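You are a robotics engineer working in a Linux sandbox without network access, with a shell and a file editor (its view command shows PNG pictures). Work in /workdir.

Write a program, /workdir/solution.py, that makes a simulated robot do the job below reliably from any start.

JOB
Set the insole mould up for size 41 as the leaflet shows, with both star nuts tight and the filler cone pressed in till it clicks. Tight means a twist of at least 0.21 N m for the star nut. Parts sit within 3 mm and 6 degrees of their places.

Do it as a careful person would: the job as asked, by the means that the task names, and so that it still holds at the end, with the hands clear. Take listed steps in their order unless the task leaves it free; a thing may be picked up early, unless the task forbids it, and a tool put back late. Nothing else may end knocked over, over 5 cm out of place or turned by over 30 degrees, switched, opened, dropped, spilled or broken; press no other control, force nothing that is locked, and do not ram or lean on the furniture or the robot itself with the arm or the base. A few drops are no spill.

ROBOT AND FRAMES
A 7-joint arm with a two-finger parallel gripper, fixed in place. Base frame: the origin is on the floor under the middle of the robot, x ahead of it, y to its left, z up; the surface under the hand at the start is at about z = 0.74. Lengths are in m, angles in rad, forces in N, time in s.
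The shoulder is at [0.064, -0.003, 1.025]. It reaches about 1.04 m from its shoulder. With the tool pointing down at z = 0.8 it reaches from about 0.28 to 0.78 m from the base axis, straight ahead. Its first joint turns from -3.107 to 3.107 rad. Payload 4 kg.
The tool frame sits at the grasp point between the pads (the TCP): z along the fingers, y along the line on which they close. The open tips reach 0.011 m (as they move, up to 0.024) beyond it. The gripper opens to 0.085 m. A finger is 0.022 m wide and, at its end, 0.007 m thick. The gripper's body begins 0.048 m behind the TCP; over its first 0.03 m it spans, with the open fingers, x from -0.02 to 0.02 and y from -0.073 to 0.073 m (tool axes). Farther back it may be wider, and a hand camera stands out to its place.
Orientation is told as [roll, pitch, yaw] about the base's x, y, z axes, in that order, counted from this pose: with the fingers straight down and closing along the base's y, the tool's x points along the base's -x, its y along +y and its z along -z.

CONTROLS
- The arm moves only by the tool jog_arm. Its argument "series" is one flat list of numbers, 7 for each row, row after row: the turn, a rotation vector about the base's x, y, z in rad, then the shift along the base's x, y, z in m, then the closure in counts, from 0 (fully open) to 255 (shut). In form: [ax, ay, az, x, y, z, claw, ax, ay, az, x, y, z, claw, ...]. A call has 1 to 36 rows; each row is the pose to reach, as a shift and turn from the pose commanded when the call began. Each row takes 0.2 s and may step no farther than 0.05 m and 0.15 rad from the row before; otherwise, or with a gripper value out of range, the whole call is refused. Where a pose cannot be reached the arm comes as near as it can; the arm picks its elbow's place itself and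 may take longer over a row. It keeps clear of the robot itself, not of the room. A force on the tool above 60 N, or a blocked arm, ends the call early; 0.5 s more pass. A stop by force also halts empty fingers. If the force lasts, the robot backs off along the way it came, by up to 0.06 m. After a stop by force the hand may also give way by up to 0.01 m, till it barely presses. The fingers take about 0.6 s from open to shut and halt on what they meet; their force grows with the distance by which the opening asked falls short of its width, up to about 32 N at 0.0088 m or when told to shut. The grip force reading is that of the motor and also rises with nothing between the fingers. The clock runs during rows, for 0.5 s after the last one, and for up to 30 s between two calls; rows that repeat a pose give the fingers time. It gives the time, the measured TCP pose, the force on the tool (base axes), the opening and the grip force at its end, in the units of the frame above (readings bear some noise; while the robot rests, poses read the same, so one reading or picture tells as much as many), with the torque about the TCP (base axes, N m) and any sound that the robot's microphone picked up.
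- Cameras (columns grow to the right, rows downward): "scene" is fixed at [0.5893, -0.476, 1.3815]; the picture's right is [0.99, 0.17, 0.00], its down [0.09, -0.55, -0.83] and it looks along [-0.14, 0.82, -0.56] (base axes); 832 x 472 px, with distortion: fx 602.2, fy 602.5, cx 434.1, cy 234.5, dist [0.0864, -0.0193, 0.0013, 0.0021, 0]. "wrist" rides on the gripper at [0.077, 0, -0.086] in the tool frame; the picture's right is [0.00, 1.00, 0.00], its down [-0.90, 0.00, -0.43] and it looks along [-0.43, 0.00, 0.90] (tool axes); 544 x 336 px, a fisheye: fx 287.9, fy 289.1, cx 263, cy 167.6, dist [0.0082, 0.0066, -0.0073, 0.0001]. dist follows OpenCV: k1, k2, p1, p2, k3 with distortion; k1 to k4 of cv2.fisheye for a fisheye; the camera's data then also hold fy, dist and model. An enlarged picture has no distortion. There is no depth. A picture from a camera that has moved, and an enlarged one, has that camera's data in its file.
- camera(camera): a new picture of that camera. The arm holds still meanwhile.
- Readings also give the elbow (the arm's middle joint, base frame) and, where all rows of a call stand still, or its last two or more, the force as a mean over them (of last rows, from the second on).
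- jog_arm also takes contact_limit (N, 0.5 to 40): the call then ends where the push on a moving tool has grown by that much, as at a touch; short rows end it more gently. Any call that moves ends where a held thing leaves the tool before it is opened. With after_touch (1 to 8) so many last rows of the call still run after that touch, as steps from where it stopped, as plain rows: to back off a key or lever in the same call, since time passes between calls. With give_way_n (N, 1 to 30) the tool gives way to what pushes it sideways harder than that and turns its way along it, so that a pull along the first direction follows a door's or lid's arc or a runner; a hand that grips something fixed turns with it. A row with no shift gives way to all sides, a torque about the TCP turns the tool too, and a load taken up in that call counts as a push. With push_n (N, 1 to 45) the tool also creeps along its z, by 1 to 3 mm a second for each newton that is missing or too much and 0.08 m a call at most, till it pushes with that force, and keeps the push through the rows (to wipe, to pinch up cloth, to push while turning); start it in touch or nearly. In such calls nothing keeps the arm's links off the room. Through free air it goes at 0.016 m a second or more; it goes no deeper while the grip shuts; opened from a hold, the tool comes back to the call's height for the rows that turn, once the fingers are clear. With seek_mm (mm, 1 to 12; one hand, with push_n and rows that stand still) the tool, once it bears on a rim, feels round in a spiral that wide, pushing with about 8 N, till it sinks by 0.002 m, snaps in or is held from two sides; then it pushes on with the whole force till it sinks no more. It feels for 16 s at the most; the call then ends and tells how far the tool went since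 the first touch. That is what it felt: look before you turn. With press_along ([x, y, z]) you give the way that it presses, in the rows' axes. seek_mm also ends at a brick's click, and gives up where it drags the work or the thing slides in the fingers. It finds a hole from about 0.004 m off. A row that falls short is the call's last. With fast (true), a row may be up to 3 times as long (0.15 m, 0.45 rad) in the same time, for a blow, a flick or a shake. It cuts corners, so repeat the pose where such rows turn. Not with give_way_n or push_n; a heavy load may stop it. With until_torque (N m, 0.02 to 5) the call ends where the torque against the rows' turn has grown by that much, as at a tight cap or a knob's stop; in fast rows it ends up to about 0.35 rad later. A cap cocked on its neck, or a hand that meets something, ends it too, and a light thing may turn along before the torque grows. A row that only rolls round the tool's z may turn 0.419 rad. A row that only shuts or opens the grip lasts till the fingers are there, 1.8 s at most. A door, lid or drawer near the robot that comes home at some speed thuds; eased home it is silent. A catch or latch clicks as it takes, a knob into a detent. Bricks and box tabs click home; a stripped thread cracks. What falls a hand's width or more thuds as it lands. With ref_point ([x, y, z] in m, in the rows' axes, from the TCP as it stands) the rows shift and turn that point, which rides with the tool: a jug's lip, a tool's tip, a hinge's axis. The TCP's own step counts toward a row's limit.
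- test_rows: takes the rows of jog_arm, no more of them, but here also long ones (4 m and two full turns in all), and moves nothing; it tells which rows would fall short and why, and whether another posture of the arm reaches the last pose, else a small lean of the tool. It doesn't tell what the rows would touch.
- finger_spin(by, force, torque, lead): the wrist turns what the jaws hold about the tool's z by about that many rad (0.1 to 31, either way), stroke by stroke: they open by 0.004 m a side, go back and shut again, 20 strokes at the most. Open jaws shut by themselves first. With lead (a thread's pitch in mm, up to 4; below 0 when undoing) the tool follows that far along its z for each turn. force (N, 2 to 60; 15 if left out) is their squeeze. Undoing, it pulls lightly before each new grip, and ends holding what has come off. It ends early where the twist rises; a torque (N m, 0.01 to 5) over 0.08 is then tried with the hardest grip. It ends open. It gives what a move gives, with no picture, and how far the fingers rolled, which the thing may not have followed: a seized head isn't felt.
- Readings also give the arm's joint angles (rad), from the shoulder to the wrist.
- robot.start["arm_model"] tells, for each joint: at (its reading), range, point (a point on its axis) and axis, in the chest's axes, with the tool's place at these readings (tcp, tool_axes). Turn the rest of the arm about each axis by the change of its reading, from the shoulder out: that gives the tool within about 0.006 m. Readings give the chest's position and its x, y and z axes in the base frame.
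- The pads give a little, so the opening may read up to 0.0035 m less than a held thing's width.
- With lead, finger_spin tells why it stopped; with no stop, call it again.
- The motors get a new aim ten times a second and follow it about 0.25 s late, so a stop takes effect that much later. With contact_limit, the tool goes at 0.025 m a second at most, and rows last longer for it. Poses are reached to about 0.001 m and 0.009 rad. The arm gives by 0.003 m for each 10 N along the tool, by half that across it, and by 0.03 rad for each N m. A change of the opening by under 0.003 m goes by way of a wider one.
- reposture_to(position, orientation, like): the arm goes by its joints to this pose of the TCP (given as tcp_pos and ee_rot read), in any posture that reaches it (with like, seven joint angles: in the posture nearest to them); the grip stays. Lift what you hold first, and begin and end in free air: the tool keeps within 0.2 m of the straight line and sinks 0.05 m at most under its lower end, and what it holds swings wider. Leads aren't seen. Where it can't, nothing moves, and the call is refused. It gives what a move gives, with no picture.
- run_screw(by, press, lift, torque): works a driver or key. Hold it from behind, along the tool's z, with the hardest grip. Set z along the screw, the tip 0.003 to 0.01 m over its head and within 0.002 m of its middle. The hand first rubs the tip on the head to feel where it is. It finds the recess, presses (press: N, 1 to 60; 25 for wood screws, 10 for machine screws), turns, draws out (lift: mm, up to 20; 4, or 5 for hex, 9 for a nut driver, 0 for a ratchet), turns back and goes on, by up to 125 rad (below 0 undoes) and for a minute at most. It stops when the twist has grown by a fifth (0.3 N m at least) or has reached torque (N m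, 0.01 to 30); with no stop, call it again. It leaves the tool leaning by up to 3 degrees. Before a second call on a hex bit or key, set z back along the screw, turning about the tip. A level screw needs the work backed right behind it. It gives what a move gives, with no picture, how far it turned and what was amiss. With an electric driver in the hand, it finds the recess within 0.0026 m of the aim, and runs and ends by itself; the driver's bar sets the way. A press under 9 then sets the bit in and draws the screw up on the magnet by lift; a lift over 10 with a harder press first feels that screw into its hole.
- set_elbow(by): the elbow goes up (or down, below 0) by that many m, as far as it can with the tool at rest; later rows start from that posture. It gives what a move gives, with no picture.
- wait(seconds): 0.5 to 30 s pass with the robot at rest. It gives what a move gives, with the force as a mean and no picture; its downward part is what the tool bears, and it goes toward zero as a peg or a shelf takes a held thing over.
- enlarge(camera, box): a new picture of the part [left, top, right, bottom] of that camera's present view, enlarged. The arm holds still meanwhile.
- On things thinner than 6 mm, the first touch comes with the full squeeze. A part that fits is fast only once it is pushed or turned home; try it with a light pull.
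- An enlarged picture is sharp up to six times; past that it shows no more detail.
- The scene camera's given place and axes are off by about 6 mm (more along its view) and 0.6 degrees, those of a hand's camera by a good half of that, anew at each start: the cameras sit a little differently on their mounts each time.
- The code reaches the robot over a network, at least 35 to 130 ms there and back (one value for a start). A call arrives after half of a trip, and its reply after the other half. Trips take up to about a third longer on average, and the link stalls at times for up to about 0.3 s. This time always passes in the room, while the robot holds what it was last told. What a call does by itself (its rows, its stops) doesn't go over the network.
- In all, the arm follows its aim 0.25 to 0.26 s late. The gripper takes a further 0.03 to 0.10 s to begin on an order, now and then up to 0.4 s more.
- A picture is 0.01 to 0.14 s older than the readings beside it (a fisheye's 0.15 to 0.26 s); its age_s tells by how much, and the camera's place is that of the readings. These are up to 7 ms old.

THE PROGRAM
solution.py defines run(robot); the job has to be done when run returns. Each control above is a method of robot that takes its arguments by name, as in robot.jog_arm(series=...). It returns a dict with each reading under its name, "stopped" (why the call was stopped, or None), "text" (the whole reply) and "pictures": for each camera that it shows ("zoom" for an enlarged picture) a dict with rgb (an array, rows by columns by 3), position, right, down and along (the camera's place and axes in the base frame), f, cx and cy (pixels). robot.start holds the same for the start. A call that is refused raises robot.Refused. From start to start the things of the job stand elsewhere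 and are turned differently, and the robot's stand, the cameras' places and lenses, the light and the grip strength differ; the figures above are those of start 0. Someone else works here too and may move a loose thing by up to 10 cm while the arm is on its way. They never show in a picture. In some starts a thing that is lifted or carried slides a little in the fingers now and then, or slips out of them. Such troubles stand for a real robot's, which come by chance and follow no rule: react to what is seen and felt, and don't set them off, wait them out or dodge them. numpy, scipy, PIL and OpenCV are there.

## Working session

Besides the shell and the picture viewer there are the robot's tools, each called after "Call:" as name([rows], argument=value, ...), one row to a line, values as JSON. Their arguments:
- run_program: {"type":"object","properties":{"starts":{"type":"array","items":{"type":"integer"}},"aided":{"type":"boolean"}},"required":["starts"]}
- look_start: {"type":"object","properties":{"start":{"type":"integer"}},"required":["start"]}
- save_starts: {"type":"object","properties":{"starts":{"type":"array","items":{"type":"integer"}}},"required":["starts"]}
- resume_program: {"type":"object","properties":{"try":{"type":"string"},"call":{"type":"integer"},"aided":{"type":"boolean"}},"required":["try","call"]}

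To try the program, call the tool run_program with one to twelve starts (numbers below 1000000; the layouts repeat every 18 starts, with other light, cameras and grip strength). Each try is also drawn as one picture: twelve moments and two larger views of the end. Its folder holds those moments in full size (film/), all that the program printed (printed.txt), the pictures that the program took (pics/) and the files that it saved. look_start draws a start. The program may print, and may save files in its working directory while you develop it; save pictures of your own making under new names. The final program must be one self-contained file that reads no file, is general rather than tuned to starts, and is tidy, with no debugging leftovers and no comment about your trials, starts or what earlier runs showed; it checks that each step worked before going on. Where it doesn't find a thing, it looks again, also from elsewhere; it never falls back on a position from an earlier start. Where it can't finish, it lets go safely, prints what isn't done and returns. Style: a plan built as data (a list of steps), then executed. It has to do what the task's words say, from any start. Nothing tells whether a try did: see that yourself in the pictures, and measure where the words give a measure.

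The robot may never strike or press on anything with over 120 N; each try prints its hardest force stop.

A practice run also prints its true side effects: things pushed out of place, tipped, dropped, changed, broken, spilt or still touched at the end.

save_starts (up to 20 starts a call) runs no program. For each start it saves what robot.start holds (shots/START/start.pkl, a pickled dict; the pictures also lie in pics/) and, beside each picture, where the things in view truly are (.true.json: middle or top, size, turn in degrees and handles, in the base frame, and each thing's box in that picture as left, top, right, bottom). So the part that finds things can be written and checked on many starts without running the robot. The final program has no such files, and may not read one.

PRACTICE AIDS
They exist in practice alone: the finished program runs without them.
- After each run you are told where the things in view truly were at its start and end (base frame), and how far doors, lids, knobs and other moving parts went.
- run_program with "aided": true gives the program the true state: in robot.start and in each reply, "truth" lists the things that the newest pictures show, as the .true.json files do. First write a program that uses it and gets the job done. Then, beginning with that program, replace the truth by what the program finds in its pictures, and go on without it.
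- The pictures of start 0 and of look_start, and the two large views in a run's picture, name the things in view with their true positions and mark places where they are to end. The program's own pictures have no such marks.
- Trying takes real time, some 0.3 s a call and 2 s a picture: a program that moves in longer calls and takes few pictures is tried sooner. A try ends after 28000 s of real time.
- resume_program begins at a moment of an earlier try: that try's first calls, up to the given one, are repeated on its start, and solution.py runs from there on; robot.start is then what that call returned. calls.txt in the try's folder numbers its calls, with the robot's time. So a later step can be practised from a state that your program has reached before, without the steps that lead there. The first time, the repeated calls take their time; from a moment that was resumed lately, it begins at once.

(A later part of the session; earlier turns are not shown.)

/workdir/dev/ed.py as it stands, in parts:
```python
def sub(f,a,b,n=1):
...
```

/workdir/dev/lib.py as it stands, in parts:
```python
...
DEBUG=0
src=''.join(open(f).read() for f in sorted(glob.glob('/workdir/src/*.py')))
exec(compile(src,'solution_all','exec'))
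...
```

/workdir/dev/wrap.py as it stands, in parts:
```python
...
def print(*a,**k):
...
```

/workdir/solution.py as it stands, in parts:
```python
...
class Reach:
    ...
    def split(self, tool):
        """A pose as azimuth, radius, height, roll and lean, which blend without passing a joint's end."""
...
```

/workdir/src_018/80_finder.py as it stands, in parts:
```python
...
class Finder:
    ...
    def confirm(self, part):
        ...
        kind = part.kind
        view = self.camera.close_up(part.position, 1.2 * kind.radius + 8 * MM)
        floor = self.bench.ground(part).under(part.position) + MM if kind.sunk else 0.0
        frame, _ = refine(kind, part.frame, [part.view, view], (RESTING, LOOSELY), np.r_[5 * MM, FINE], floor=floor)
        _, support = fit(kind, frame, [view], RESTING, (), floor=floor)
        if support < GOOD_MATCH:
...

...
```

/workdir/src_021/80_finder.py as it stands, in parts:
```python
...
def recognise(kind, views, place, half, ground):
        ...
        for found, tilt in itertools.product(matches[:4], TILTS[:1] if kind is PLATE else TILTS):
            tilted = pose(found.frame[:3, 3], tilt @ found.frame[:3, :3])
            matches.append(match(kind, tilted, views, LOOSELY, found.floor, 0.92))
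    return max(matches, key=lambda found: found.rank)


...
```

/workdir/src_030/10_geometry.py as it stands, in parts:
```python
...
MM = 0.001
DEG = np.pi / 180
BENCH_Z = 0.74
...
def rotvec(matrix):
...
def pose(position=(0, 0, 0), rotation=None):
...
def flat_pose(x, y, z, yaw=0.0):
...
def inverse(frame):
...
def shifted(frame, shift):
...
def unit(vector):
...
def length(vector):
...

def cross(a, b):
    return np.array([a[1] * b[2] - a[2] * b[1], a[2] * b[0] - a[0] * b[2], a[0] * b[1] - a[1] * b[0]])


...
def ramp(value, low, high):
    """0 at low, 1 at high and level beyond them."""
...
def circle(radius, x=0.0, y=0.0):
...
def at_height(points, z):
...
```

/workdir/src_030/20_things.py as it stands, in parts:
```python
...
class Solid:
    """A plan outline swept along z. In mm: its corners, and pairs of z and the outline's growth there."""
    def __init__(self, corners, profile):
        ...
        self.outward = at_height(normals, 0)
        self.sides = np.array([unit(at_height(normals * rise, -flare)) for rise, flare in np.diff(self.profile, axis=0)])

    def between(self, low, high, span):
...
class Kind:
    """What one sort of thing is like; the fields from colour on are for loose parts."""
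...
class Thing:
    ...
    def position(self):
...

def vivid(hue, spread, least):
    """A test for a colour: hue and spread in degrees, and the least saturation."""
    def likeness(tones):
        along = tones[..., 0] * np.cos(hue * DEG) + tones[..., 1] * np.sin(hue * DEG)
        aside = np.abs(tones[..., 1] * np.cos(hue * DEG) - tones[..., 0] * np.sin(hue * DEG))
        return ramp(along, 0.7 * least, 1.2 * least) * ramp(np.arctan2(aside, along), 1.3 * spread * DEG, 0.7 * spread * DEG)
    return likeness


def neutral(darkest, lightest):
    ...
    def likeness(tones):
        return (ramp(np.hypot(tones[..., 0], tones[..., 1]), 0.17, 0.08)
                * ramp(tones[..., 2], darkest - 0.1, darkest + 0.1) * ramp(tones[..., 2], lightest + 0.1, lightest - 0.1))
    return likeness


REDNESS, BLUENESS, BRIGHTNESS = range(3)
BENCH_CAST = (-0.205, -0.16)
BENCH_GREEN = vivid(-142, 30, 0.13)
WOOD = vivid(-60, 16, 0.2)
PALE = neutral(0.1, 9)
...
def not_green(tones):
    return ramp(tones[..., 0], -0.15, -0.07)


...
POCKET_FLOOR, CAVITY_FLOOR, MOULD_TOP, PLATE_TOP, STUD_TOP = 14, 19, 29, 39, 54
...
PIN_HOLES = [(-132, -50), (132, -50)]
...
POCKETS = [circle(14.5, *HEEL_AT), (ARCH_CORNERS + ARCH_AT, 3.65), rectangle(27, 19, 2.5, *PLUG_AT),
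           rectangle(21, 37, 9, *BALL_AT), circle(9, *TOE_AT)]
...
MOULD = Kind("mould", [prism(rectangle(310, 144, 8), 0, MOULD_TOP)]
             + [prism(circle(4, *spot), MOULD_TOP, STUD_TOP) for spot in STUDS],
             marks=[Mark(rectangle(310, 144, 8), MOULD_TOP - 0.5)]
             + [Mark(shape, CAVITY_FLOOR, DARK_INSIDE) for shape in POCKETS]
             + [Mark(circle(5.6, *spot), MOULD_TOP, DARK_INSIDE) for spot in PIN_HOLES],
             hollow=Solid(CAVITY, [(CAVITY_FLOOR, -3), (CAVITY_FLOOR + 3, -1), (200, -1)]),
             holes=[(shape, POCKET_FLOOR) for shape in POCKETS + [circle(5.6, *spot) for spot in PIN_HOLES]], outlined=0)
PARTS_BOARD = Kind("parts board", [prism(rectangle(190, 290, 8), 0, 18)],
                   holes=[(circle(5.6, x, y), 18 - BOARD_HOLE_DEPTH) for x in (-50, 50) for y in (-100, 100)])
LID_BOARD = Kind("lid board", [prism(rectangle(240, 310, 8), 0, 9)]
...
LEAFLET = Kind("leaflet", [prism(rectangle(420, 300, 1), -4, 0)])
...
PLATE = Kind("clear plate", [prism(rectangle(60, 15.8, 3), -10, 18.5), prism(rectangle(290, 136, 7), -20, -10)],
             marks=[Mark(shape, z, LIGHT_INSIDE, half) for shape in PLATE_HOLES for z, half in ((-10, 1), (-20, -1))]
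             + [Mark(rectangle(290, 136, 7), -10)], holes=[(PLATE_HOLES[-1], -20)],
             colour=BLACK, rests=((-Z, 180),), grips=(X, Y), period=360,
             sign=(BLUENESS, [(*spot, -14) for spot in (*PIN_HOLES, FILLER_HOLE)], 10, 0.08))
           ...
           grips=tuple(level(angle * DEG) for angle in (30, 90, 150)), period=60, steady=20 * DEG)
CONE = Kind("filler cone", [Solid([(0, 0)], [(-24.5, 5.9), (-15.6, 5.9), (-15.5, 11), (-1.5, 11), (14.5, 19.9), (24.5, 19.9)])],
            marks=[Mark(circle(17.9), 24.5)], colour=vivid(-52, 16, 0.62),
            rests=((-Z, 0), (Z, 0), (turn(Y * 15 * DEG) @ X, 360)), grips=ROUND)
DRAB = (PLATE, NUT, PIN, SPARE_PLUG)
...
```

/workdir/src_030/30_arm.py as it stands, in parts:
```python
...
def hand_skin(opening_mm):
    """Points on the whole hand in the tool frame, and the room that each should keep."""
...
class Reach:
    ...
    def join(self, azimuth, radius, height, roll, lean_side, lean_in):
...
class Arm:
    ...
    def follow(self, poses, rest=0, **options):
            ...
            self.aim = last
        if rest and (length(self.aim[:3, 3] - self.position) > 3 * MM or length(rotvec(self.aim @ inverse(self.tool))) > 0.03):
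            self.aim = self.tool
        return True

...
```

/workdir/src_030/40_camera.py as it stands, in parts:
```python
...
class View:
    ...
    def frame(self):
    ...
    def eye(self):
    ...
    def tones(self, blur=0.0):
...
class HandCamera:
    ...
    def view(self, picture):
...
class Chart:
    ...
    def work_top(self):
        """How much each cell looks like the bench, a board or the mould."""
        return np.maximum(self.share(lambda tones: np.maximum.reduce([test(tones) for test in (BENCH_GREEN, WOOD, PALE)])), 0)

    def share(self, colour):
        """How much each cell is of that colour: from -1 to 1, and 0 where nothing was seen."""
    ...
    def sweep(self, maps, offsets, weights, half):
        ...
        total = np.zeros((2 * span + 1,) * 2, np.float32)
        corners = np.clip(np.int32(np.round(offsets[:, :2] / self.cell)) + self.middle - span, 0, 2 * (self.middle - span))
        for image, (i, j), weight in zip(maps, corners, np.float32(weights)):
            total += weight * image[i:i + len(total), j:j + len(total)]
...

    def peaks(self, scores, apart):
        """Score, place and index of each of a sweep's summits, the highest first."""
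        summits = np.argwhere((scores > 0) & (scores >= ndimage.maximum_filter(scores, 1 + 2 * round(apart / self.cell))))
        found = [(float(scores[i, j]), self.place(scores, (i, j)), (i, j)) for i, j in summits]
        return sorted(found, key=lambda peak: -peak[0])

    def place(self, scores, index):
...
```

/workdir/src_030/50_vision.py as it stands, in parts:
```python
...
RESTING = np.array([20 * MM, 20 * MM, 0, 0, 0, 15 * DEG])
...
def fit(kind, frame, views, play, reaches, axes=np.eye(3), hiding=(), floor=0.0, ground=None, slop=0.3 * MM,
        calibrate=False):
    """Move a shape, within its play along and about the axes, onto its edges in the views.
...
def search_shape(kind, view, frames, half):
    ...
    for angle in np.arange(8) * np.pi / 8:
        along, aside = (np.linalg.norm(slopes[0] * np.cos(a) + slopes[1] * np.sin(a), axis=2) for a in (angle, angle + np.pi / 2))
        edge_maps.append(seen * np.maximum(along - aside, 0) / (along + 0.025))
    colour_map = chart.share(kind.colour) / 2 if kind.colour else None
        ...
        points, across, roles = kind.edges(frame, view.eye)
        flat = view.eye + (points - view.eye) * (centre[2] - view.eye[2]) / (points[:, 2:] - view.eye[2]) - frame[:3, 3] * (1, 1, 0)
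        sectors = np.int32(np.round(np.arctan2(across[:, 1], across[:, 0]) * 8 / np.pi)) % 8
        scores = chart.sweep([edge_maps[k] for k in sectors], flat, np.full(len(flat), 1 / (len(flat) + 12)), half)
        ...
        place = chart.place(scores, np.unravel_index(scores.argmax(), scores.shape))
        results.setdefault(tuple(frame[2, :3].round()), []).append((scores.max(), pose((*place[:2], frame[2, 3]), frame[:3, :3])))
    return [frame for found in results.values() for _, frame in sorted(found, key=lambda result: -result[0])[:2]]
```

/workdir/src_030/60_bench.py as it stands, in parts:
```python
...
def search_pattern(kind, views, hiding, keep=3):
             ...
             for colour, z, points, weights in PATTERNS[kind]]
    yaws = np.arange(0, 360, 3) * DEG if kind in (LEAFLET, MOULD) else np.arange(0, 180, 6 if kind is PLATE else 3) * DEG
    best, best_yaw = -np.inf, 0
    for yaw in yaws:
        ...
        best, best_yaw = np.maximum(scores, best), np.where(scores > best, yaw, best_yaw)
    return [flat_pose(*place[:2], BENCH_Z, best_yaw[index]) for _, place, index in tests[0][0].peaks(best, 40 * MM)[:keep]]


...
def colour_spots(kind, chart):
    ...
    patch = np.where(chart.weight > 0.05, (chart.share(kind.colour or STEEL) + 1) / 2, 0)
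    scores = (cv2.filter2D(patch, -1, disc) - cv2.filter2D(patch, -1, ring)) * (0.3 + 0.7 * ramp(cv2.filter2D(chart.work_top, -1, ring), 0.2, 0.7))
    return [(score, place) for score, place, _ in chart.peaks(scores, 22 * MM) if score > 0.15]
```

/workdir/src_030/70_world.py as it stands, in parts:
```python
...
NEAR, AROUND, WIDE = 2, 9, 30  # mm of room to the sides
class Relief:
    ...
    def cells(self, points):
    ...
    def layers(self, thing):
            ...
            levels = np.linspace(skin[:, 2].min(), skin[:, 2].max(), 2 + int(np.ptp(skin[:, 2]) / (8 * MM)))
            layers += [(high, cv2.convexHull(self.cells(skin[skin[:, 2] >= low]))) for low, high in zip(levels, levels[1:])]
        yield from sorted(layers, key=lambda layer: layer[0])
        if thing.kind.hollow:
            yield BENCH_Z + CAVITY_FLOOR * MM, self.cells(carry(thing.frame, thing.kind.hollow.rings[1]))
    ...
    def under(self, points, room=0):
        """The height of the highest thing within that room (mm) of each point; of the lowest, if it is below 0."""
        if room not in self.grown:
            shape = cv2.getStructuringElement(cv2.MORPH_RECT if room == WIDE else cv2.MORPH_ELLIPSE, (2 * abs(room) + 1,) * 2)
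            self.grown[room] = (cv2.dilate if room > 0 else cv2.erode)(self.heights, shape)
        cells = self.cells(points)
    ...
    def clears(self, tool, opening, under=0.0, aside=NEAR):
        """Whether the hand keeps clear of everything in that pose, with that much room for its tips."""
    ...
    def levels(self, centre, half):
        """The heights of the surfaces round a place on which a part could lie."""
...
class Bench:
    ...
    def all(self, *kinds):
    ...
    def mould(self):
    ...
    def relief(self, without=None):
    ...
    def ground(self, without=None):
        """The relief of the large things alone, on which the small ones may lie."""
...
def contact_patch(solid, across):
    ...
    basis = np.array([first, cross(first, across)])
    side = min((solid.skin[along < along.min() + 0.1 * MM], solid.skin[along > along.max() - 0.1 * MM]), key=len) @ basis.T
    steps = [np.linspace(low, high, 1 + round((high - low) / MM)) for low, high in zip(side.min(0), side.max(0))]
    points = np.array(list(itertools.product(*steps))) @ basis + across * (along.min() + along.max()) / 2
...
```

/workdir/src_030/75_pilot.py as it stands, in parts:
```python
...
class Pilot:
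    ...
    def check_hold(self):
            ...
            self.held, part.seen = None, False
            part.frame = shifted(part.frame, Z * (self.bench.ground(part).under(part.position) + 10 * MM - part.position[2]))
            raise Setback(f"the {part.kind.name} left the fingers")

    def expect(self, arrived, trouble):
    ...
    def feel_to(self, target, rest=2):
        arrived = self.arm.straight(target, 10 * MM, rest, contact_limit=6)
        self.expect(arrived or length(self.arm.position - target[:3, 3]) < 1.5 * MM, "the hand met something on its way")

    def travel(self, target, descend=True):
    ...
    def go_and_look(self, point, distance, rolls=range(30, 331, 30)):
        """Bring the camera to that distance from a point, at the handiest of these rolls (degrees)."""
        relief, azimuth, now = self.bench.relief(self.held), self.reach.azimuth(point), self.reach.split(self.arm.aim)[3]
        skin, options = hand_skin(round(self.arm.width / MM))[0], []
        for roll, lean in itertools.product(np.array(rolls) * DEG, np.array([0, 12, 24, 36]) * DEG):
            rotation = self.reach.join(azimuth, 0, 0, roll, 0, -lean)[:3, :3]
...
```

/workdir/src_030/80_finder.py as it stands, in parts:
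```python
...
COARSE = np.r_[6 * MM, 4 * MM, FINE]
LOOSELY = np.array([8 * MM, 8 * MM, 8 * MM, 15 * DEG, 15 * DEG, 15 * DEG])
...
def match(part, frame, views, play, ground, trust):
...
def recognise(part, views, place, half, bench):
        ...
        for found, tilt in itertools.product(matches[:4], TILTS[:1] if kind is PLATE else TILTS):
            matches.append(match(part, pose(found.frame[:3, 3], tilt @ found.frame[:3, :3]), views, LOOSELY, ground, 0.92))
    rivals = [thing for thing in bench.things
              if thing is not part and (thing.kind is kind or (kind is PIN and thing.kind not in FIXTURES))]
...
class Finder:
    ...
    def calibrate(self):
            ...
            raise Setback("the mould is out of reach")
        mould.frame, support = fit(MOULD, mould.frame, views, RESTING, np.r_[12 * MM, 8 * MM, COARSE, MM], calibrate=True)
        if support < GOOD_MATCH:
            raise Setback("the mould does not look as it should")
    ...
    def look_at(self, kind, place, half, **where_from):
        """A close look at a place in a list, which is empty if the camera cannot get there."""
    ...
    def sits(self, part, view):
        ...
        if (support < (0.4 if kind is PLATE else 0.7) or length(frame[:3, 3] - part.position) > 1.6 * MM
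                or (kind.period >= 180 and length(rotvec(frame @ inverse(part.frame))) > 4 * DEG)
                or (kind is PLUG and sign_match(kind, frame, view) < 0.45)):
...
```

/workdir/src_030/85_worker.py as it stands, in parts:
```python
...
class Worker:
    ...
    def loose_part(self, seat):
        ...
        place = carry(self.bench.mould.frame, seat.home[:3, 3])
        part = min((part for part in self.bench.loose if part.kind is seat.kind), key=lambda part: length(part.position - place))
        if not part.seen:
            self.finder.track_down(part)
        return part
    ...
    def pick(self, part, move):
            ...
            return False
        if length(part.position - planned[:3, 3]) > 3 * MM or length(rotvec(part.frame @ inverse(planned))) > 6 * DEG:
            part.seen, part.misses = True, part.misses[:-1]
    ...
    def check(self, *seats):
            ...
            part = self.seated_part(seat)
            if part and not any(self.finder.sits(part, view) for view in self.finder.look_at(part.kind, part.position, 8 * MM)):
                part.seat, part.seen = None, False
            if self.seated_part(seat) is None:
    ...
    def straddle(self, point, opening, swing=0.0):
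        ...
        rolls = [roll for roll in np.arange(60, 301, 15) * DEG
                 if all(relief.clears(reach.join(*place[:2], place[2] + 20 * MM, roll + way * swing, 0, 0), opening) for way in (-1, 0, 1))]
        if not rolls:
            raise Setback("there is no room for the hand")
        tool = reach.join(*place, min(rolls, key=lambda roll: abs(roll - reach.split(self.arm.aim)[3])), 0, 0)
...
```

View /workdir/runs/030_start109/film.png

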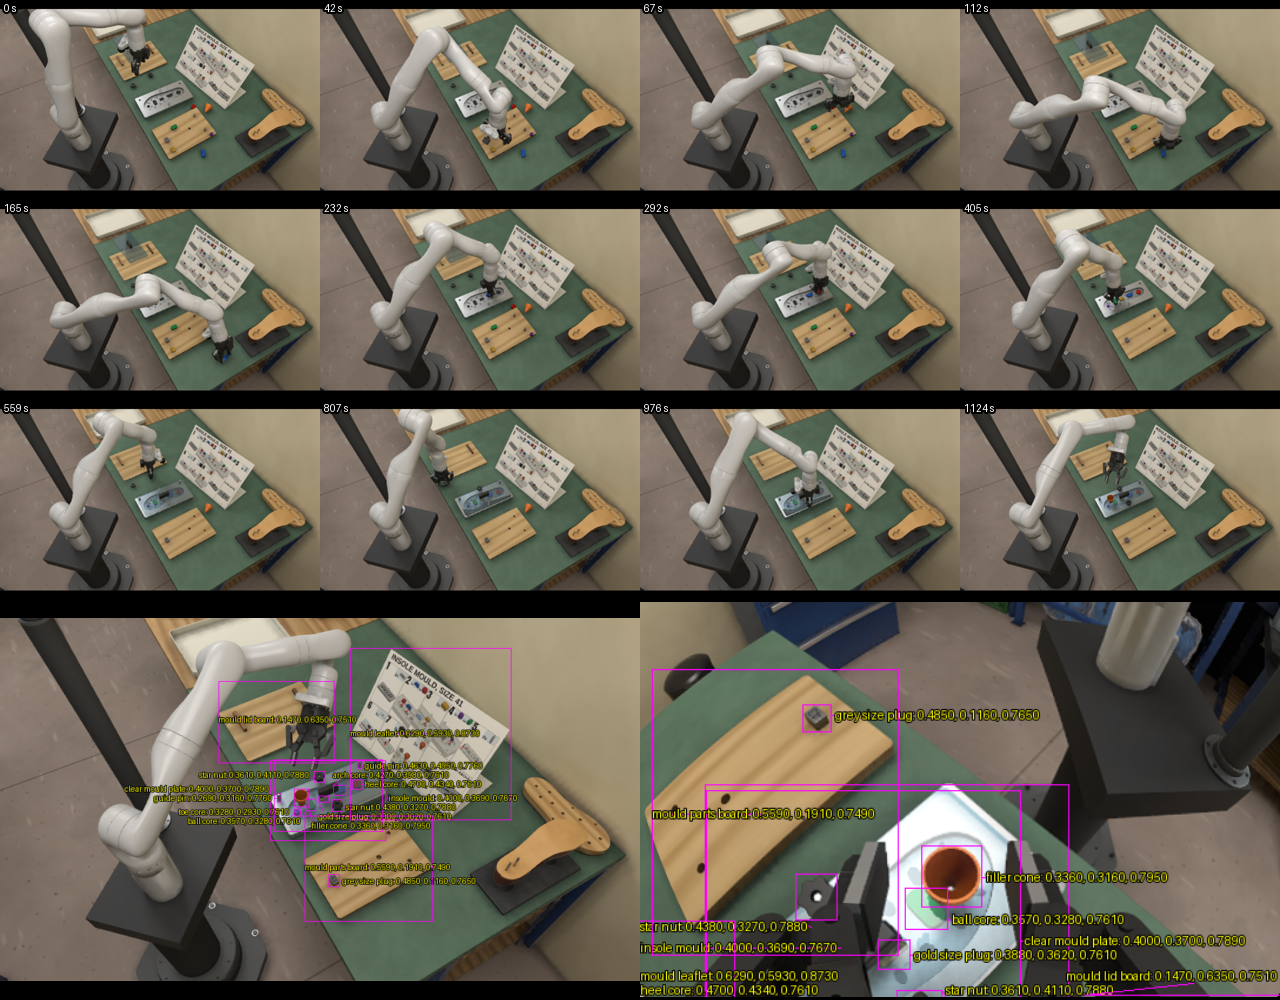

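```bash
cd /workdir; awk 'length>120 {print FILENAME":"FNR": "length}' src/*.py; python3 -m pyflakes solution.py 2>&1 | head; python3 - <<'E'
import ast,re,collections
src=open('solution.py').read()
t=ast.parse(src)
names=collections.Counter(re.findall(r'[A-Za-z_]\w*',src))
defs=set()
for n in ast.walk(t):
    if isinstance(n,(ast.FunctionDef,ast.ClassDef)): defs.add(n.name)
    if isinstance(n,ast.Name) and isinstance(n.ctx,ast.Store): defs.add(n.id)
    if isinstance(n,ast.Attribute) and isinstance(n.ctx,ast.Store): defs.add(n.attr)
    if isinstance(n,ast.alias): defs.add((n.asname or n.name).split('.')[0])
    if isinstance(n,ast.arg): defs.add(n.arg)
print([d for d in defs if names[d]<2])
# unused locals/args per function
for f in ast.walk(t):
    if isinstance(f,ast.FunctionDef):
        st={n.id for n in ast.walk(f) if isinstance(n,ast.Name) and isinstance(n.ctx,ast.Store)}|{a.arg for a in f.args.args}
        ld={n.id for n in ast.walk(f) if isinstance(n,ast.Name) and isinstance(n.ctx,ast.Load)}
        u=st-ld-{'_','self'}
        if u: print(f.name,u)
E
ls pics | head -50; ls pics | wc -l
```

```text
src/20_things.py:16: 121
src/20_things.py:170: 125
src/20_things.py:178: 122
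src/20_things.py:221: 121
src/20_things.py:255: 128
src/30_arm.py:176: 127
src/40_camera.py:170: 126
src/40_camera.py:180: 123
src/40_camera.py:187: 122
src/50_vision.py:126: 130
src/50_vision.py:132: 132
src/50_vision.py:140: 130
src/60_bench.py:38: 121
src/60_bench.py:44: 123
src/60_bench.py:67: 147
src/70_world.py:31: 124
src/70_world.py:42: 126
src/70_world.py:183: 123
src/75_pilot.py:21: 125
src/75_pilot.py:31: 121
src/75_pilot.py:49: 121
src/80_finder.py:51: 123
src/80_finder.py:107: 122
src/85_worker.py:49: 129
src/85_worker.py:249: 128
src/85_worker.py:259: 140
python3.13: No module named pyflakes
['REDNESS']
0
```

```bash
cd /workdir; ls dev; ls runs/030_start109; cat runs/030_start109/printed.txt; ls runs | head -20; ls runs/001* | head -40
```

```text
an.sh
b1.py
b2.py
b3.py
b4.py
b5.py
base.py
build.sh
c1.py
c2.py
c3.py
c4.py
c5.py
c6.py
cs.py
e1.py
e2.py
e3.py
e4.py
e5.py
e6.py
e7.py
e8.py
ed.py
g1.py
geo.py
he16.npy
lib.py
m0.py
m1.py
m2.py
m3.py
m4.py
mont.py
p1.py
p2.py
p3.py
q1.py
q2.py
rp.py
t1.py
t2.py
t3.py
t4.py
t5.py
t6.py
t7.py
tab.py
tab2.py
tr.sh
v
v1.py
v2.py
v3.py
v4.py
v5.py
v6.py
w1.py
w2.py
w3.py
w4.py
w5.py
w6.py
w7.py
w8.py
w9.py
wrap.py
calls.txt
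film
film.png
pics
printed.txt
solution.py
setback: the arch core left the fingers
done: the mould is set up for size 41
002_start16
003_start16
004_start16
005_start16
006_start12
007_start0
008_start0
008_start3
009_start19
009_start21
009_start24
010_start24
012_start19
012_start24
012_start31
012_start33
013_start18
013_start20
013_start21
013_start22ls: cannot access 'runs/001*': No such file or directory
```

```bash
cd /workdir; ls dev/v | head -100; ls dev/v | wc -l; ls dev/v | grep -i leaf; ls runs/002_start16/pics | head -40
```

```text
a.png
b.png
m.jpg
pl00.png
pl01.png
pl02.png
pl03.png
pl04.png
pl05.png
pl06.png
pl07.png
pl08.png
pl09.png
pl10.png
pl11.png
pl12.png
pl13.png
pl14.png
pl15.png
qnut0.png
qnut1.png
qnut2.png
qone0.png
qone1.png
qone2.png
qpin0.png
qpin1.png
qpin2.png
sc0.png
sc1.png
sc2.png
31
001_zoom.png
007_zoom.png
```

```bash
cd /workdir; cat dev/wrap.py; cat dev/ed.py; cat dev/tr.sh; cat dev/an.sh
```

```text
# ================= dev wrapper
import pickle,time,traceback,copy
np.set_printoptions(precision=1,suppress=True,linewidth=200)
class Dev:
    calls=[]; out=None; depth=0; clock=0; truth={}; shots=0; draw=True; inject=False; drops={}; rng=None
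def log(*a):
    if Dev.out is None: Dev.out=open('trace.txt','w')
    print('%4.0f #%d'%(Dev.clock,len(Dev.calls)),' '*Dev.depth+' '.join(str(x) for x in a),file=Dev.out,flush=True)
def brief(x):
    if isinstance(x,Kind): return x.name
    if isinstance(x,Thing): return x.kind.name+brief(x.frame)
    if isinstance(x,Seat): return x.kind.name
    if isinstance(x,Move): return f'Move(c{x.cost:.2f} w{x.width*1e3:.0f} lean>{angle_between((x.goal@inverse(x.grip))[:3,2],-Z)/DEG:.0f} goal{brief(x.goal)})'
    if isinstance(x,np.ndarray) and x.shape==(4,4): return '(%.1f %.1f %.1f y%.1f t%.1f)'%(*x[:3,3]*1e3,heading(x[:,0])/DEG,angle_between(x[:3,2],Z)/DEG)
    if isinstance(x,np.ndarray): return str(x*1e3)
    if isinstance(x,(float,np.floating)): return '%.4f'%x
    if isinstance(x,(tuple,list)): return '['+' '.join(brief(y) for y in x[:4])+']'
    if isinstance(x,Match): return 'q%.2f'%x.quality
    if x is None or isinstance(x,(bool,np.bool_,int,str)): return str(x)
    return '.'
def traced(cls,name):
    f=getattr(cls,name)
    def g(self,*a,**k):
        log(name,*[brief(x) for x in a]); Dev.depth+=1
        try: r=f(self,*a,**k)
        finally: Dev.depth-=1
        if r is not None: log(' ->',name,brief(r))
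        return r
    setattr(cls,name,g)
for c,ns in ((Worker,'place check tighten click is_home choose_move pick hover press lower feel_for_way_in insert let_go put_down free_hand straddle make_room'),(Finder,'survey examine locate confirm mould_is_in_place refind_mould sits')):
    for n in ns.split():
        if hasattr(c,n): traced(c,n)
_fit=fit; _rec=recognise
def overlay(kind,frame,v,floor,tag):
    if not Dev.draw: return
    im=v.rgb.copy(); P,A,R=kind.edges(frame,v.eye)
    for p,r,q in zip(v.project(P),R,P):
        if q[2]>floor: cv2.circle(im,(int(round(p[0])),int(round(p[1]))),1,[(0,255,255),(255,255,0),(255,0,255),(255,0,255)][r],-1)
    cv2.putText(im,f'{len(Dev.calls)} {tag}',(4,22),0,.7,(255,255,255),2); Dev.shots+=1
    cv2.imwrite('o%03d_%d.jpg'%(len(Dev.calls),Dev.shots),im[...,::-1])
def near_truth(kind,frame):
    w={'size plug 41':'gold','size plug 43':'grey','clear plate':'plate','mould':'insole','leaflet':'leaflet'}.get(kind.name,kind.name)
    c=[t for t in Dev.truth.values() if w in t['name']]
    if not c: return ''
    t=min(c,key=lambda t:length(frame[:3,3]-t['centre'])); return 'err%s y%.0f t%s'%((frame[:3,3]-t['centre'])*1e3,t['yaw'],t['tilt'])
def fit(kind,frame,views,play,reaches,axes=np.eye(3),**k):
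    G,s=_fit(kind,frame,views,play,reaches,axes,**k)
    import sys; who=sys._getframe(1).f_code.co_name
    if who=='fit_base': who=sys._getframe(2).f_code.co_name
    if who not in('match','find_fixture','<genexpr>'):
        log('fit',who,kind.name,'s%.2f'%s,'d',(G[:3,3]-frame[:3,3])@axes*1e3,rotvec(G@inverse(frame))@axes/DEG,near_truth(kind,G))
        if k.get('calibrate'): m=views[0].mount.offsets; log('mount',m[:3]*1e3,m[3:]/DEG,brief(G))
        if kind not in FIXTURES or kind is MOULD: overlay(kind,G,views[-1],k.get('floor',0),f'{who} {s:.2f}')
    return G,s
def pack(v):
    return dict(jpg=cv2.imencode('.jpg',v.rgb[...,::-1],[1,96,cv2.IMWRITE_JPEG_SAMPLING_FACTOR,cv2.IMWRITE_JPEG_SAMPLING_FACTOR_444])[1],stated=v.stated,tool=v.tool,opening=v.opening,focal=v.focal,centre=v.centre,model=v.model,dist=v.dist,size=v.size)
def recognise(part,views,place,half,*a):
    kind=part.kind; M=_rec(part,views,place,half,*a); log('recognise',kind.name,len(views),'q%.2f'%M.quality,brief(M.frame),near_truth(kind,M.frame)); overlay(kind,M.frame,views[-1],0,f'rec {M.quality:.2f}')
    if Dev.draw: pickle.dump(dict(kind=kind.name,former=part.frame,views=[pack(v) for v in views],mount=(views[0].mount.offsets,views[0].mount.grey),place=place,half=half,truth=list(Dev.truth.values()),shoulder=Dev.worker.reach.shoulder,start={k:Dev.worker.robot.start[k] for k in('arm_model','chest position')},
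        things=[(t.kind.name,t.frame,t.seen,t.seat) for t in Dev.worker.bench.things if t is not part],found=(M.quality,M.frame)),open('case%04d.pkl'%len(Dev.calls),'wb'))
    return M
_wi=Worker.__init__
def wi(s,r): Dev.worker=s; _wi(s,r)
Worker.__init__=wi
_ff=find_fixture
def find_fixture(kind,*a):
    t=_ff(kind,*a); log('fixture',kind.name,t and brief(t.frame),t and near_truth(kind,t.frame)); return t
_mg=Worker.measure_grip
def measure_grip(s,view):
    g=s.pilot.move.grip; _mg(s,view); h=s.pilot.move.grip; log('GRIP',(h-g)[:3,3]*1e3,rotvec(h@inverse(g))/DEG,near_truth(s.pilot.held.kind,s.pilot.held.frame))
Worker.measure_grip=measure_grip
class Rec:
    def __init__(s,robot): s.r=robot; s.start=robot.start; s.Refused=robot.Refused
    def __getattr__(s,name):
        def call(**k):
            if name=='jog_arm' and Dev.inject and len(k['series'])>7*7:
                Dev.inject=False; n=len(k['series'])//7; c=int(Dev.rng.integers(4,n+1)); ser=list(k['series'][:7*c]); ser[-1]=ser[-8]=60.0
                call(series=ser); r=call(series=[0.0]*6+[255.0]); r['stopped']='injected drop'; log('INJECTED DROP',c,n); return r
            r=getattr(s.r,name)(**k); Dev.calls.append((name,k,r)); Dev.clock=r.get('clock',Dev.clock)
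            if r.get('truth'): Dev.truth={(t['name'],i):t for i,t in enumerate(r['truth'])}
            extra=[l for l in r['text'].split('\n') if re.search('heard|reach|felt|went|rolled',l)]
            if r.get('stopped') or extra or 'push_n' in k: log('*',name,{a:b for a,b in k.items() if a!='series'},str(r.get('stopped'))[:90],'|'.join(extra)[:200],np.array(r['tcp_pos'])*1e3,'F',r['contact_force'],'w%.1f'%(r['width']*1e3))
            return r
        return call
_settle=Arm.settle
def settle(s,target,point=(0,0,0)):
    n=len(Dev.calls); _settle(s,target,point); log('settle',len(Dev.calls)-n,(carry(s.tool,point)-carry(target,point))*1e3,rotvec(s.tool@inverse(target))*1e3,'w%.1f'%(s.width*1e3))
Arm.settle=settle
_travel=Pilot.travel
def travel(s,target,descend=True):
    if s.held and Dev.drops.get(s.held.kind.name,0)>Dev.rng.random() and not getattr(Dev,'staging',0) and length(target[:2,3]-s.arm.position[:2])>.08:
        Dev.inject=True; Dev.drops[s.held.kind.name]-=1
    try: _travel(s,target,descend)
    finally: Dev.inject=False
Pilot.travel=travel
_print=print
def print(*a,**k):
    _print(*a,**k)
    if 'file' not in k: log('PRINT',*a)
_run=run
PLAN=[(a,getattr(Worker,b.__name__),*c) for a,b,*c in PLAN]
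MODEL={'point': [[0.06, 0.0, -0.1284], [0.0638, -0.0038, 0.0], [0.1134, 0.038, 0.2002], [0.1538, 0.0886, 0.4005], [0.2793, 0.2326, 0.3169], [0.3453, 0.3037, 0.2743], [0.3452, 0.3038, 0.1069]],'tcp': [0.3452, 0.3038, -0.0352]}
def run(robot):
    if 'wrist' not in robot.start['pictures'] or 'arm_model' not in robot.start:
        r=robot.jog_arm(series=[0,0,0,0,0,.04,0.]*5); p=robot.camera(camera='wrist'); _print(list(p))
        robot.start={'arm_model':MODEL,**robot.start,**r,'pictures':p['pictures']}
    Dev.rng=np.random.default_rng(int(np.asarray(robot.start['pictures']['wrist']['rgb']).sum()))
    try: _run(Rec(robot))
    except Exception: _print(traceback.format_exc()[-900:],file=Dev.out,flush=True); _print(traceback.format_exc()[-500:])
    finally:
        _print('t=%.0f calls=%d'%(Dev.clock,len(Dev.calls)))
_so=Finder.sort_out
def sort_out(s,views):
    _so(s,views)
    if getattr(Dev,'seed',0):
        for part,p in zip(s.bench.all(Dev.seed[0]),Dev.seed[1:]): part.frame=pose(p)
Finder.sort_out=sort_out
_co=carry_out
def carry_out(w,action,args):
    ok=_co(w,action,args)
    if not ok and Dev.drops: log('PRINT step FAILED'); _print('step failed',action.__name__,brief(args[0]) if args else ''); Dev.failed=getattr(Dev,'failed',0)+1; return Dev.failed<3
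    return ok

def sub(f,a,b,n=1):
    import glob
    f=glob.glob(f'/workdir/src/{f}*')[0]
    s=open(f).read(); assert s.count(a)==n,(f,a,s.count(a)); open(f,'w').write(s.replace(a,b))
#!/bin/sh
# tr.sh run from to : condensed trace
grep -v -e "is_home" -e " confirm " -e "-> confirm True" -e " mould_is_in_place" -e "-> mould_is_in_place True" -e "  choose_move" -e "^ *[0-9]* #[0-9]* *pick " -e "  lower " -e "> lower" -e "  press " -e "  hover " -e "-> hover" -e " sits .* \.$" -e "-> sits True" -e "examine" -e "let_go" -e "-> pick True" -e "fit measure_grip" -e settle -e "locate" -e "free_hand" -e "  insert" -e "the force on the tool changed" -e "fit hover" runs/$1*/trace.txt | sed -e 's/; the commanded po[^[]*/ /' -e 's/  */ /g' | awk -v a="$2" -v b="$3" '{n=substr($2,2)+0; if ($2 !~ /^#/ || (n>=a && n<=b)) print}' | cut -d' ' -f2- | cut -c1-170
#!/bin/sh
for d in runs/$1*; do echo "== $d $(tail -1 $d/printed.txt)"; grep -e "refind_mould$" -e " feel_for" -e "sits False" -e "confirm False" -e "pick False" -e "examine False" -e "PRINT [sn]" -e "False\]" -e "heard: [^s]" -e Error -e "nudge" $d/trace.txt | sed 's/  */ /g; s/ goal.*//; s/^ *[0-9]* #//; s/-> //; s/choose_move .Move/stage/; s/\* jog_arm.*heard/heard/' | cut -c1-70 | tr '\n' ';'; echo; done
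```

View /workdir/runs/002_start16/pics/001_zoom.png

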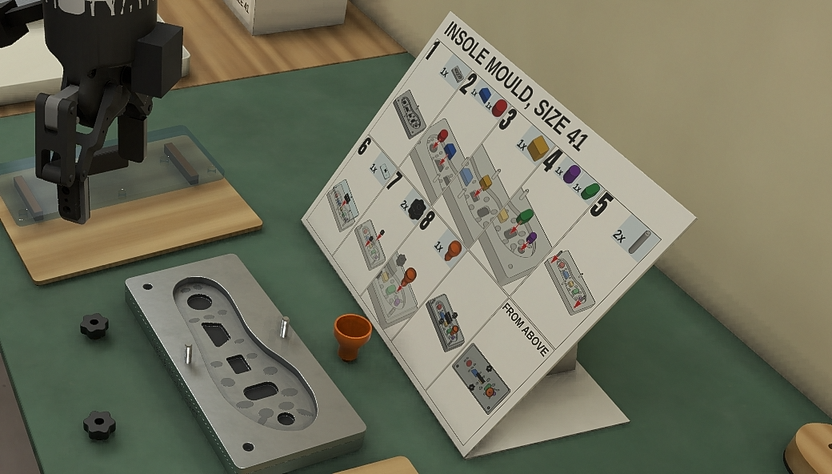

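View /workdir/runs/002_start16/pics/007_zoom.png

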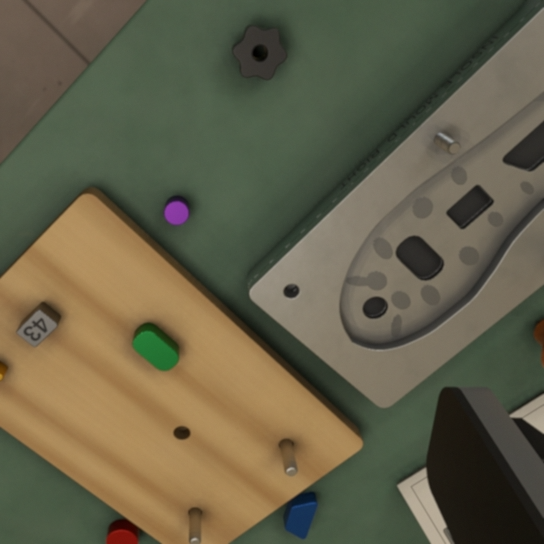

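```bash
cd /workdir; cat > /tmp/tidy.py <<'E'
exec(open('/workdir/dev/ed.py').read())
sub('20','''        self.sides = np.array([unit(at_height(normals * rise, -flare)) for rise, flare in np.diff(self.profile, axis=0)])
''','''        slopes = np.diff(self.profile, axis=0)
        self.sides = np.array([unit(at_height(normals * rise, -flare)) for rise, flare in slopes])
''')
sub('20','''        return ramp(along, 0.7 * least, 1.2 * least) * ramp(np.arctan2(aside, along), 1.3 * spread * DEG, 0.7 * spread * DEG)
''','''        off_hue = np.arctan2(aside, along)
        return ramp(along, 0.7 * least, 1.2 * least) * ramp(off_hue, 1.3 * spread * DEG, 0.7 * spread * DEG)
''')
sub('20','''        return (ramp(np.hypot(tones[..., 0], tones[..., 1]), 0.17, 0.08)
                * ramp(tones[..., 2], darkest - 0.1, darkest + 0.1) * ramp(tones[..., 2], lightest + 0.1, lightest - 0.1))
''','''        return (ramp(np.hypot(tones[..., REDNESS], tones[..., BLUENESS]), 0.17, 0.08)
                * ramp(tones[..., BRIGHTNESS], darkest - 0.1, darkest + 0.1)
                * ramp(tones[..., BRIGHTNESS], lightest + 0.1, lightest - 0.1))
''')
sub('20','''        along = tones[..., 0] * np.cos(hue * DEG) + tones[..., 1] * np.sin(hue * DEG)
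        aside = np.abs(tones[..., 1] * np.cos(hue * DEG) - tones[..., 0] * np.sin(hue * DEG))
''','''        along = tones[..., REDNESS] * np.cos(hue * DEG) + tones[..., BLUENESS] * np.sin(hue * DEG)
        aside = np.abs(tones[..., BLUENESS] * np.cos(hue * DEG) - tones[..., REDNESS] * np.sin(hue * DEG))
''')
sub('20','''    return ramp(tones[..., 0], -0.15, -0.07)''','''    return ramp(tones[..., REDNESS], -0.15, -0.07)''')
sub('20','''REDNESS, BLUENESS, BRIGHTNESS = range(3)
BENCH_CAST''','''BENCH_CAST''')
sub('20','''def vivid(hue''','''REDNESS, BLUENESS, BRIGHTNESS = range(3)


def vivid(hue''')
sub('20','''             holes=[(shape, POCKET_FLOOR) for shape in POCKETS + [circle(5.6, *spot) for spot in PIN_HOLES]], outlined=0)
''','''             holes=[(shape, POCKET_FLOOR) for shape in POCKETS + [circle(5.6, *spot) for spot in PIN_HOLES]],
             outlined=0)
''')
sub('20','''CONE = Kind("filler cone", [Solid([(0, 0)], [(-24.5, 5.9), (-15.6, 5.9), (-15.5, 11), (-1.5, 11), (14.5, 19.9), (24.5, 19.9)])],
''','''CONE = Kind("filler cone",
            [Solid([(0, 0)], [(-24.5, 5.9), (-15.6, 5.9), (-15.5, 11), (-1.5, 11), (14.5, 19.9), (24.5, 19.9)])],
''')
sub('30','''        if rest and (length(self.aim[:3, 3] - self.position) > 3 * MM or length(rotvec(self.aim @ inverse(self.tool))) > 0.03):
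''','''        if rest and (length(self.aim[:3, 3] - self.position) > 3 * MM or turn_between(self.aim, self.tool) > 0.03):
''')
sub('10','''def cross(a, b):''','''def turn_between(a, b):
    """The angle by which two poses differ."""
    return length(rotvec(a @ inverse(b)))


def cross(a, b):''')
sub('80','''length(rotvec(frame @ inverse(part.frame))) > 4 * DEG''','''turn_between(frame, part.frame) > 4 * DEG''')
sub('85','''length(rotvec(part.frame @ inverse(planned))) > 6 * DEG''','''turn_between(part.frame, planned) > 6 * DEG''')
sub('40','''        return np.maximum(self.share(lambda tones: np.maximum.reduce([test(tones) for test in (BENCH_GREEN, WOOD, PALE)])), 0)
''','''        tests = BENCH_GREEN, WOOD, PALE
        return np.maximum(self.share(lambda tones: np.maximum.reduce([test(tones) for test in tests])), 0)
''')
sub('40','''        corners = np.clip(np.int32(np.round(offsets[:, :2] / self.cell)) + self.middle - span, 0, 2 * (self.middle - span))
''','''        margin = self.middle - span
        corners = np.clip(np.int32(np.round(offsets[:, :2] / self.cell)) + margin, 0, 2 * margin)
''')
sub('40','''        summits = np.argwhere((scores > 0) & (scores >= ndimage.maximum_filter(scores, 1 + 2 * round(apart / self.cell))))
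''','''        highest = ndimage.maximum_filter(scores, 1 + 2 * round(apart / self.cell))
        summits = np.argwhere((scores > 0) & (scores >= highest))
''')
sub('50','''        along, aside = (np.linalg.norm(slopes[0] * np.cos(a) + slopes[1] * np.sin(a), axis=2) for a in (angle, angle + np.pi / 2))
''','''        along, aside = (np.linalg.norm(slopes[0] * np.cos(way) + slopes[1] * np.sin(way), axis=2)
                        for way in (angle, angle + np.pi / 2))
''')
sub('50','''        flat = view.eye + (points - view.eye) * (centre[2] - view.eye[2]) / (points[:, 2:] - view.eye[2]) - frame[:3, 3] * (1, 1, 0)
''','''        stretch = (centre[2] - view.eye[2]) / (points[:, 2:] - view.eye[2])
        flat = view.eye + (points - view.eye) * stretch - frame[:3, 3] * (1, 1, 0)
''')
sub('50','''        results.setdefault(tuple(frame[2, :3].round()), []).append((scores.max(), pose((*place[:2], frame[2, 3]), frame[:3, :3])))
''','''        best = pose((*place[:2], frame[2, 3]), frame[:3, :3])
        results.setdefault(tuple(frame[2, :3].round()), []).append((scores.max(), best))
''')
sub('60','''    yaws = np.arange(0, 360, 3) * DEG if kind in (LEAFLET, MOULD) else np.arange(0, 180, 6 if kind is PLATE else 3) * DEG
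''','''    yaws = np.arange(0, 360 if kind in (LEAFLET, MOULD) else 180, 6 if kind is PLATE else 3) * DEG
''')
sub('60','''    return [flat_pose(*place[:2], BENCH_Z, best_yaw[index]) for _, place, index in tests[0][0].peaks(best, 40 * MM)[:keep]]
''','''    peaks = tests[0][0].peaks(best, 40 * MM)
    return [flat_pose(*place[:2], BENCH_Z, best_yaw[index]) for _, place, index in peaks[:keep]]
''')
sub('60','''    scores = (cv2.filter2D(patch, -1, disc) - cv2.filter2D(patch, -1, ring)) * (0.3 + 0.7 * ramp(cv2.filter2D(chart.work_top, -1, ring), 0.2, 0.7))
''','''    on_work_top = ramp(cv2.filter2D(chart.work_top, -1, ring), 0.2, 0.7)
    scores = (cv2.filter2D(patch, -1, disc) - cv2.filter2D(patch, -1, ring)) * (0.3 + 0.7 * on_work_top)
''')
sub('70','''            layers += [(high, cv2.convexHull(self.cells(skin[skin[:, 2] >= low]))) for low, high in zip(levels, levels[1:])]
''','''            layers += [(high, cv2.convexHull(self.cells(skin[skin[:, 2] >= low])))
                       for low, high in zip(levels, levels[1:])]
''')
sub('70','''            shape = cv2.getStructuringElement(cv2.MORPH_RECT if room == WIDE else cv2.MORPH_ELLIPSE, (2 * abs(room) + 1,) * 2)
''','''            size = 2 * abs(room) + 1
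            shape = cv2.getStructuringElement(cv2.MORPH_RECT if room == WIDE else cv2.MORPH_ELLIPSE, (size, size))
''')
sub('70','''    side = min((solid.skin[along < along.min() + 0.1 * MM], solid.skin[along > along.max() - 0.1 * MM]), key=len) @ basis.T
''','''    faces = solid.skin[along < along.min() + 0.1 * MM], solid.skin[along > along.max() - 0.1 * MM]
    side = min(faces, key=len) @ basis.T
''')
sub('75','''            part.frame = shifted(part.frame, Z * (self.bench.ground(part).under(part.position) + 10 * MM - part.position[2]))
''','''            floor = self.bench.ground(part).under(part.position)
            part.frame = shifted(part.frame, Z * (floor + 10 * MM - part.position[2]))
''')
sub('75','''        self.expect(arrived or length(self.arm.position - target[:3, 3]) < 1.5 * MM, "the hand met something on its way")
''','''        nearly = length(self.arm.position - target[:3, 3]) < 1.5 * MM
        self.expect(arrived or nearly, "the hand met something on its way")
''')
sub('75','''        relief, azimuth, now = self.bench.relief(self.held), self.reach.azimuth(point), self.reach.split(self.arm.aim)[3]
        skin, options = hand_skin(round(self.arm.width / MM))[0], []
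''','''        relief, skin = self.bench.relief(self.held), hand_skin(round(self.arm.width / MM))[0]
        azimuth, now, options = self.reach.azimuth(point), self.reach.split(self.arm.aim)[3], []
''')
sub('80','''            matches.append(match(part, pose(found.frame[:3, 3], tilt @ found.frame[:3, :3]), views, LOOSELY, ground, 0.92))
''','''            tilted = pose(found.frame[:3, 3], tilt @ found.frame[:3, :3])
            matches.append(match(part, tilted, views, LOOSELY, ground, 0.92))
''')
sub('80','''        mould.frame, support = fit(MOULD, mould.frame, views, RESTING, np.r_[12 * MM, 8 * MM, COARSE, MM], calibrate=True)
''','''        reaches = np.r_[12 * MM, 8 * MM, COARSE, MM]
        mould.frame, support = fit(MOULD, mould.frame, views, RESTING, reaches, calibrate=True)
''')
sub('85','''        part = min((part for part in self.bench.loose if part.kind is seat.kind), key=lambda part: length(part.position - place))
''','''        part = min((part for part in self.bench.loose if part.kind is seat.kind),
                   key=lambda part: length(part.position - place))
''')
sub('85','''            if part and not any(self.finder.sits(part, view) for view in self.finder.look_at(part.kind, part.position, 8 * MM)):
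''','''            views = self.finder.look_at(part.kind, part.position, 8 * MM) if part else []
            if part and not any(self.finder.sits(part, view) for view in views):
''')
sub('85','''                 if all(relief.clears(reach.join(*place[:2], place[2] + 20 * MM, roll + way * swing, 0, 0), opening) for way in (-1, 0, 1))]
''','''                 if all(relief.clears(reach.join(*place[:2], place[2] + 20 * MM, roll + way * swing, 0, 0), opening)
                        for way in (-1, 0, 1))]
''')
import glob,re
for f in sorted(glob.glob('/workdir/src/*.py')):
    s=open(f).read(); open(f,'w').write(s.rstrip('\n')+'\n'+('\n\n' if not f.endswith('90_plan.py') else '') if False else s)
E
python3 /tmp/tidy.py; for f in src/*.py; do echo "$f: head $(head -c 20 $f | od -c | head -1 | cut -c9-40) tail $(tail -c 6 $f | od -c | head -1| cut -c9-)"; done; awk 'length>120 {print FILENAME":"FNR": "length}' src/*.py
```

```text
src/10_geometry.py: head   "   "   "   S   e   t       t  tail   c   e   )  \n  \n  \n
src/20_things.py: head   #       -   -   -   -   -   -  tail   )   )   )  \n  \n  \n
src/30_arm.py: head   #       -   -   -   -   -   -  tail   s   )   )  \n  \n  \n
src/40_camera.py: head   #       -   -   -   -   -   -  tail       j   ]  \n  \n  \n
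src/50_vision.py: head   #       -   -   -   -   -   -  tail   2   ]   ]  \n  \n  \n
src/60_bench.py: head   #       -   -   -   -   -   -  tail   ]  \n  \n  \n  \n  \n
src/70_world.py: head   #       -   -   -   -   -   -  tail   n   s   ]  \n  \n  \n
src/75_pilot.py: head   #       -   -   -   -   -   -  tail   n   s   )  \n  \n  \n
src/80_finder.py: head   #       -   -   -   -   -   -  tail   r   u   e  \n  \n  \n
src/85_worker.py: head   #       -   -   -   -   -   -  tail   )   )   )  \n  \n  \n
src/90_plan.py: head   #       -   -   -   -   -   -  tail   r   a   w   (   )  \n
```

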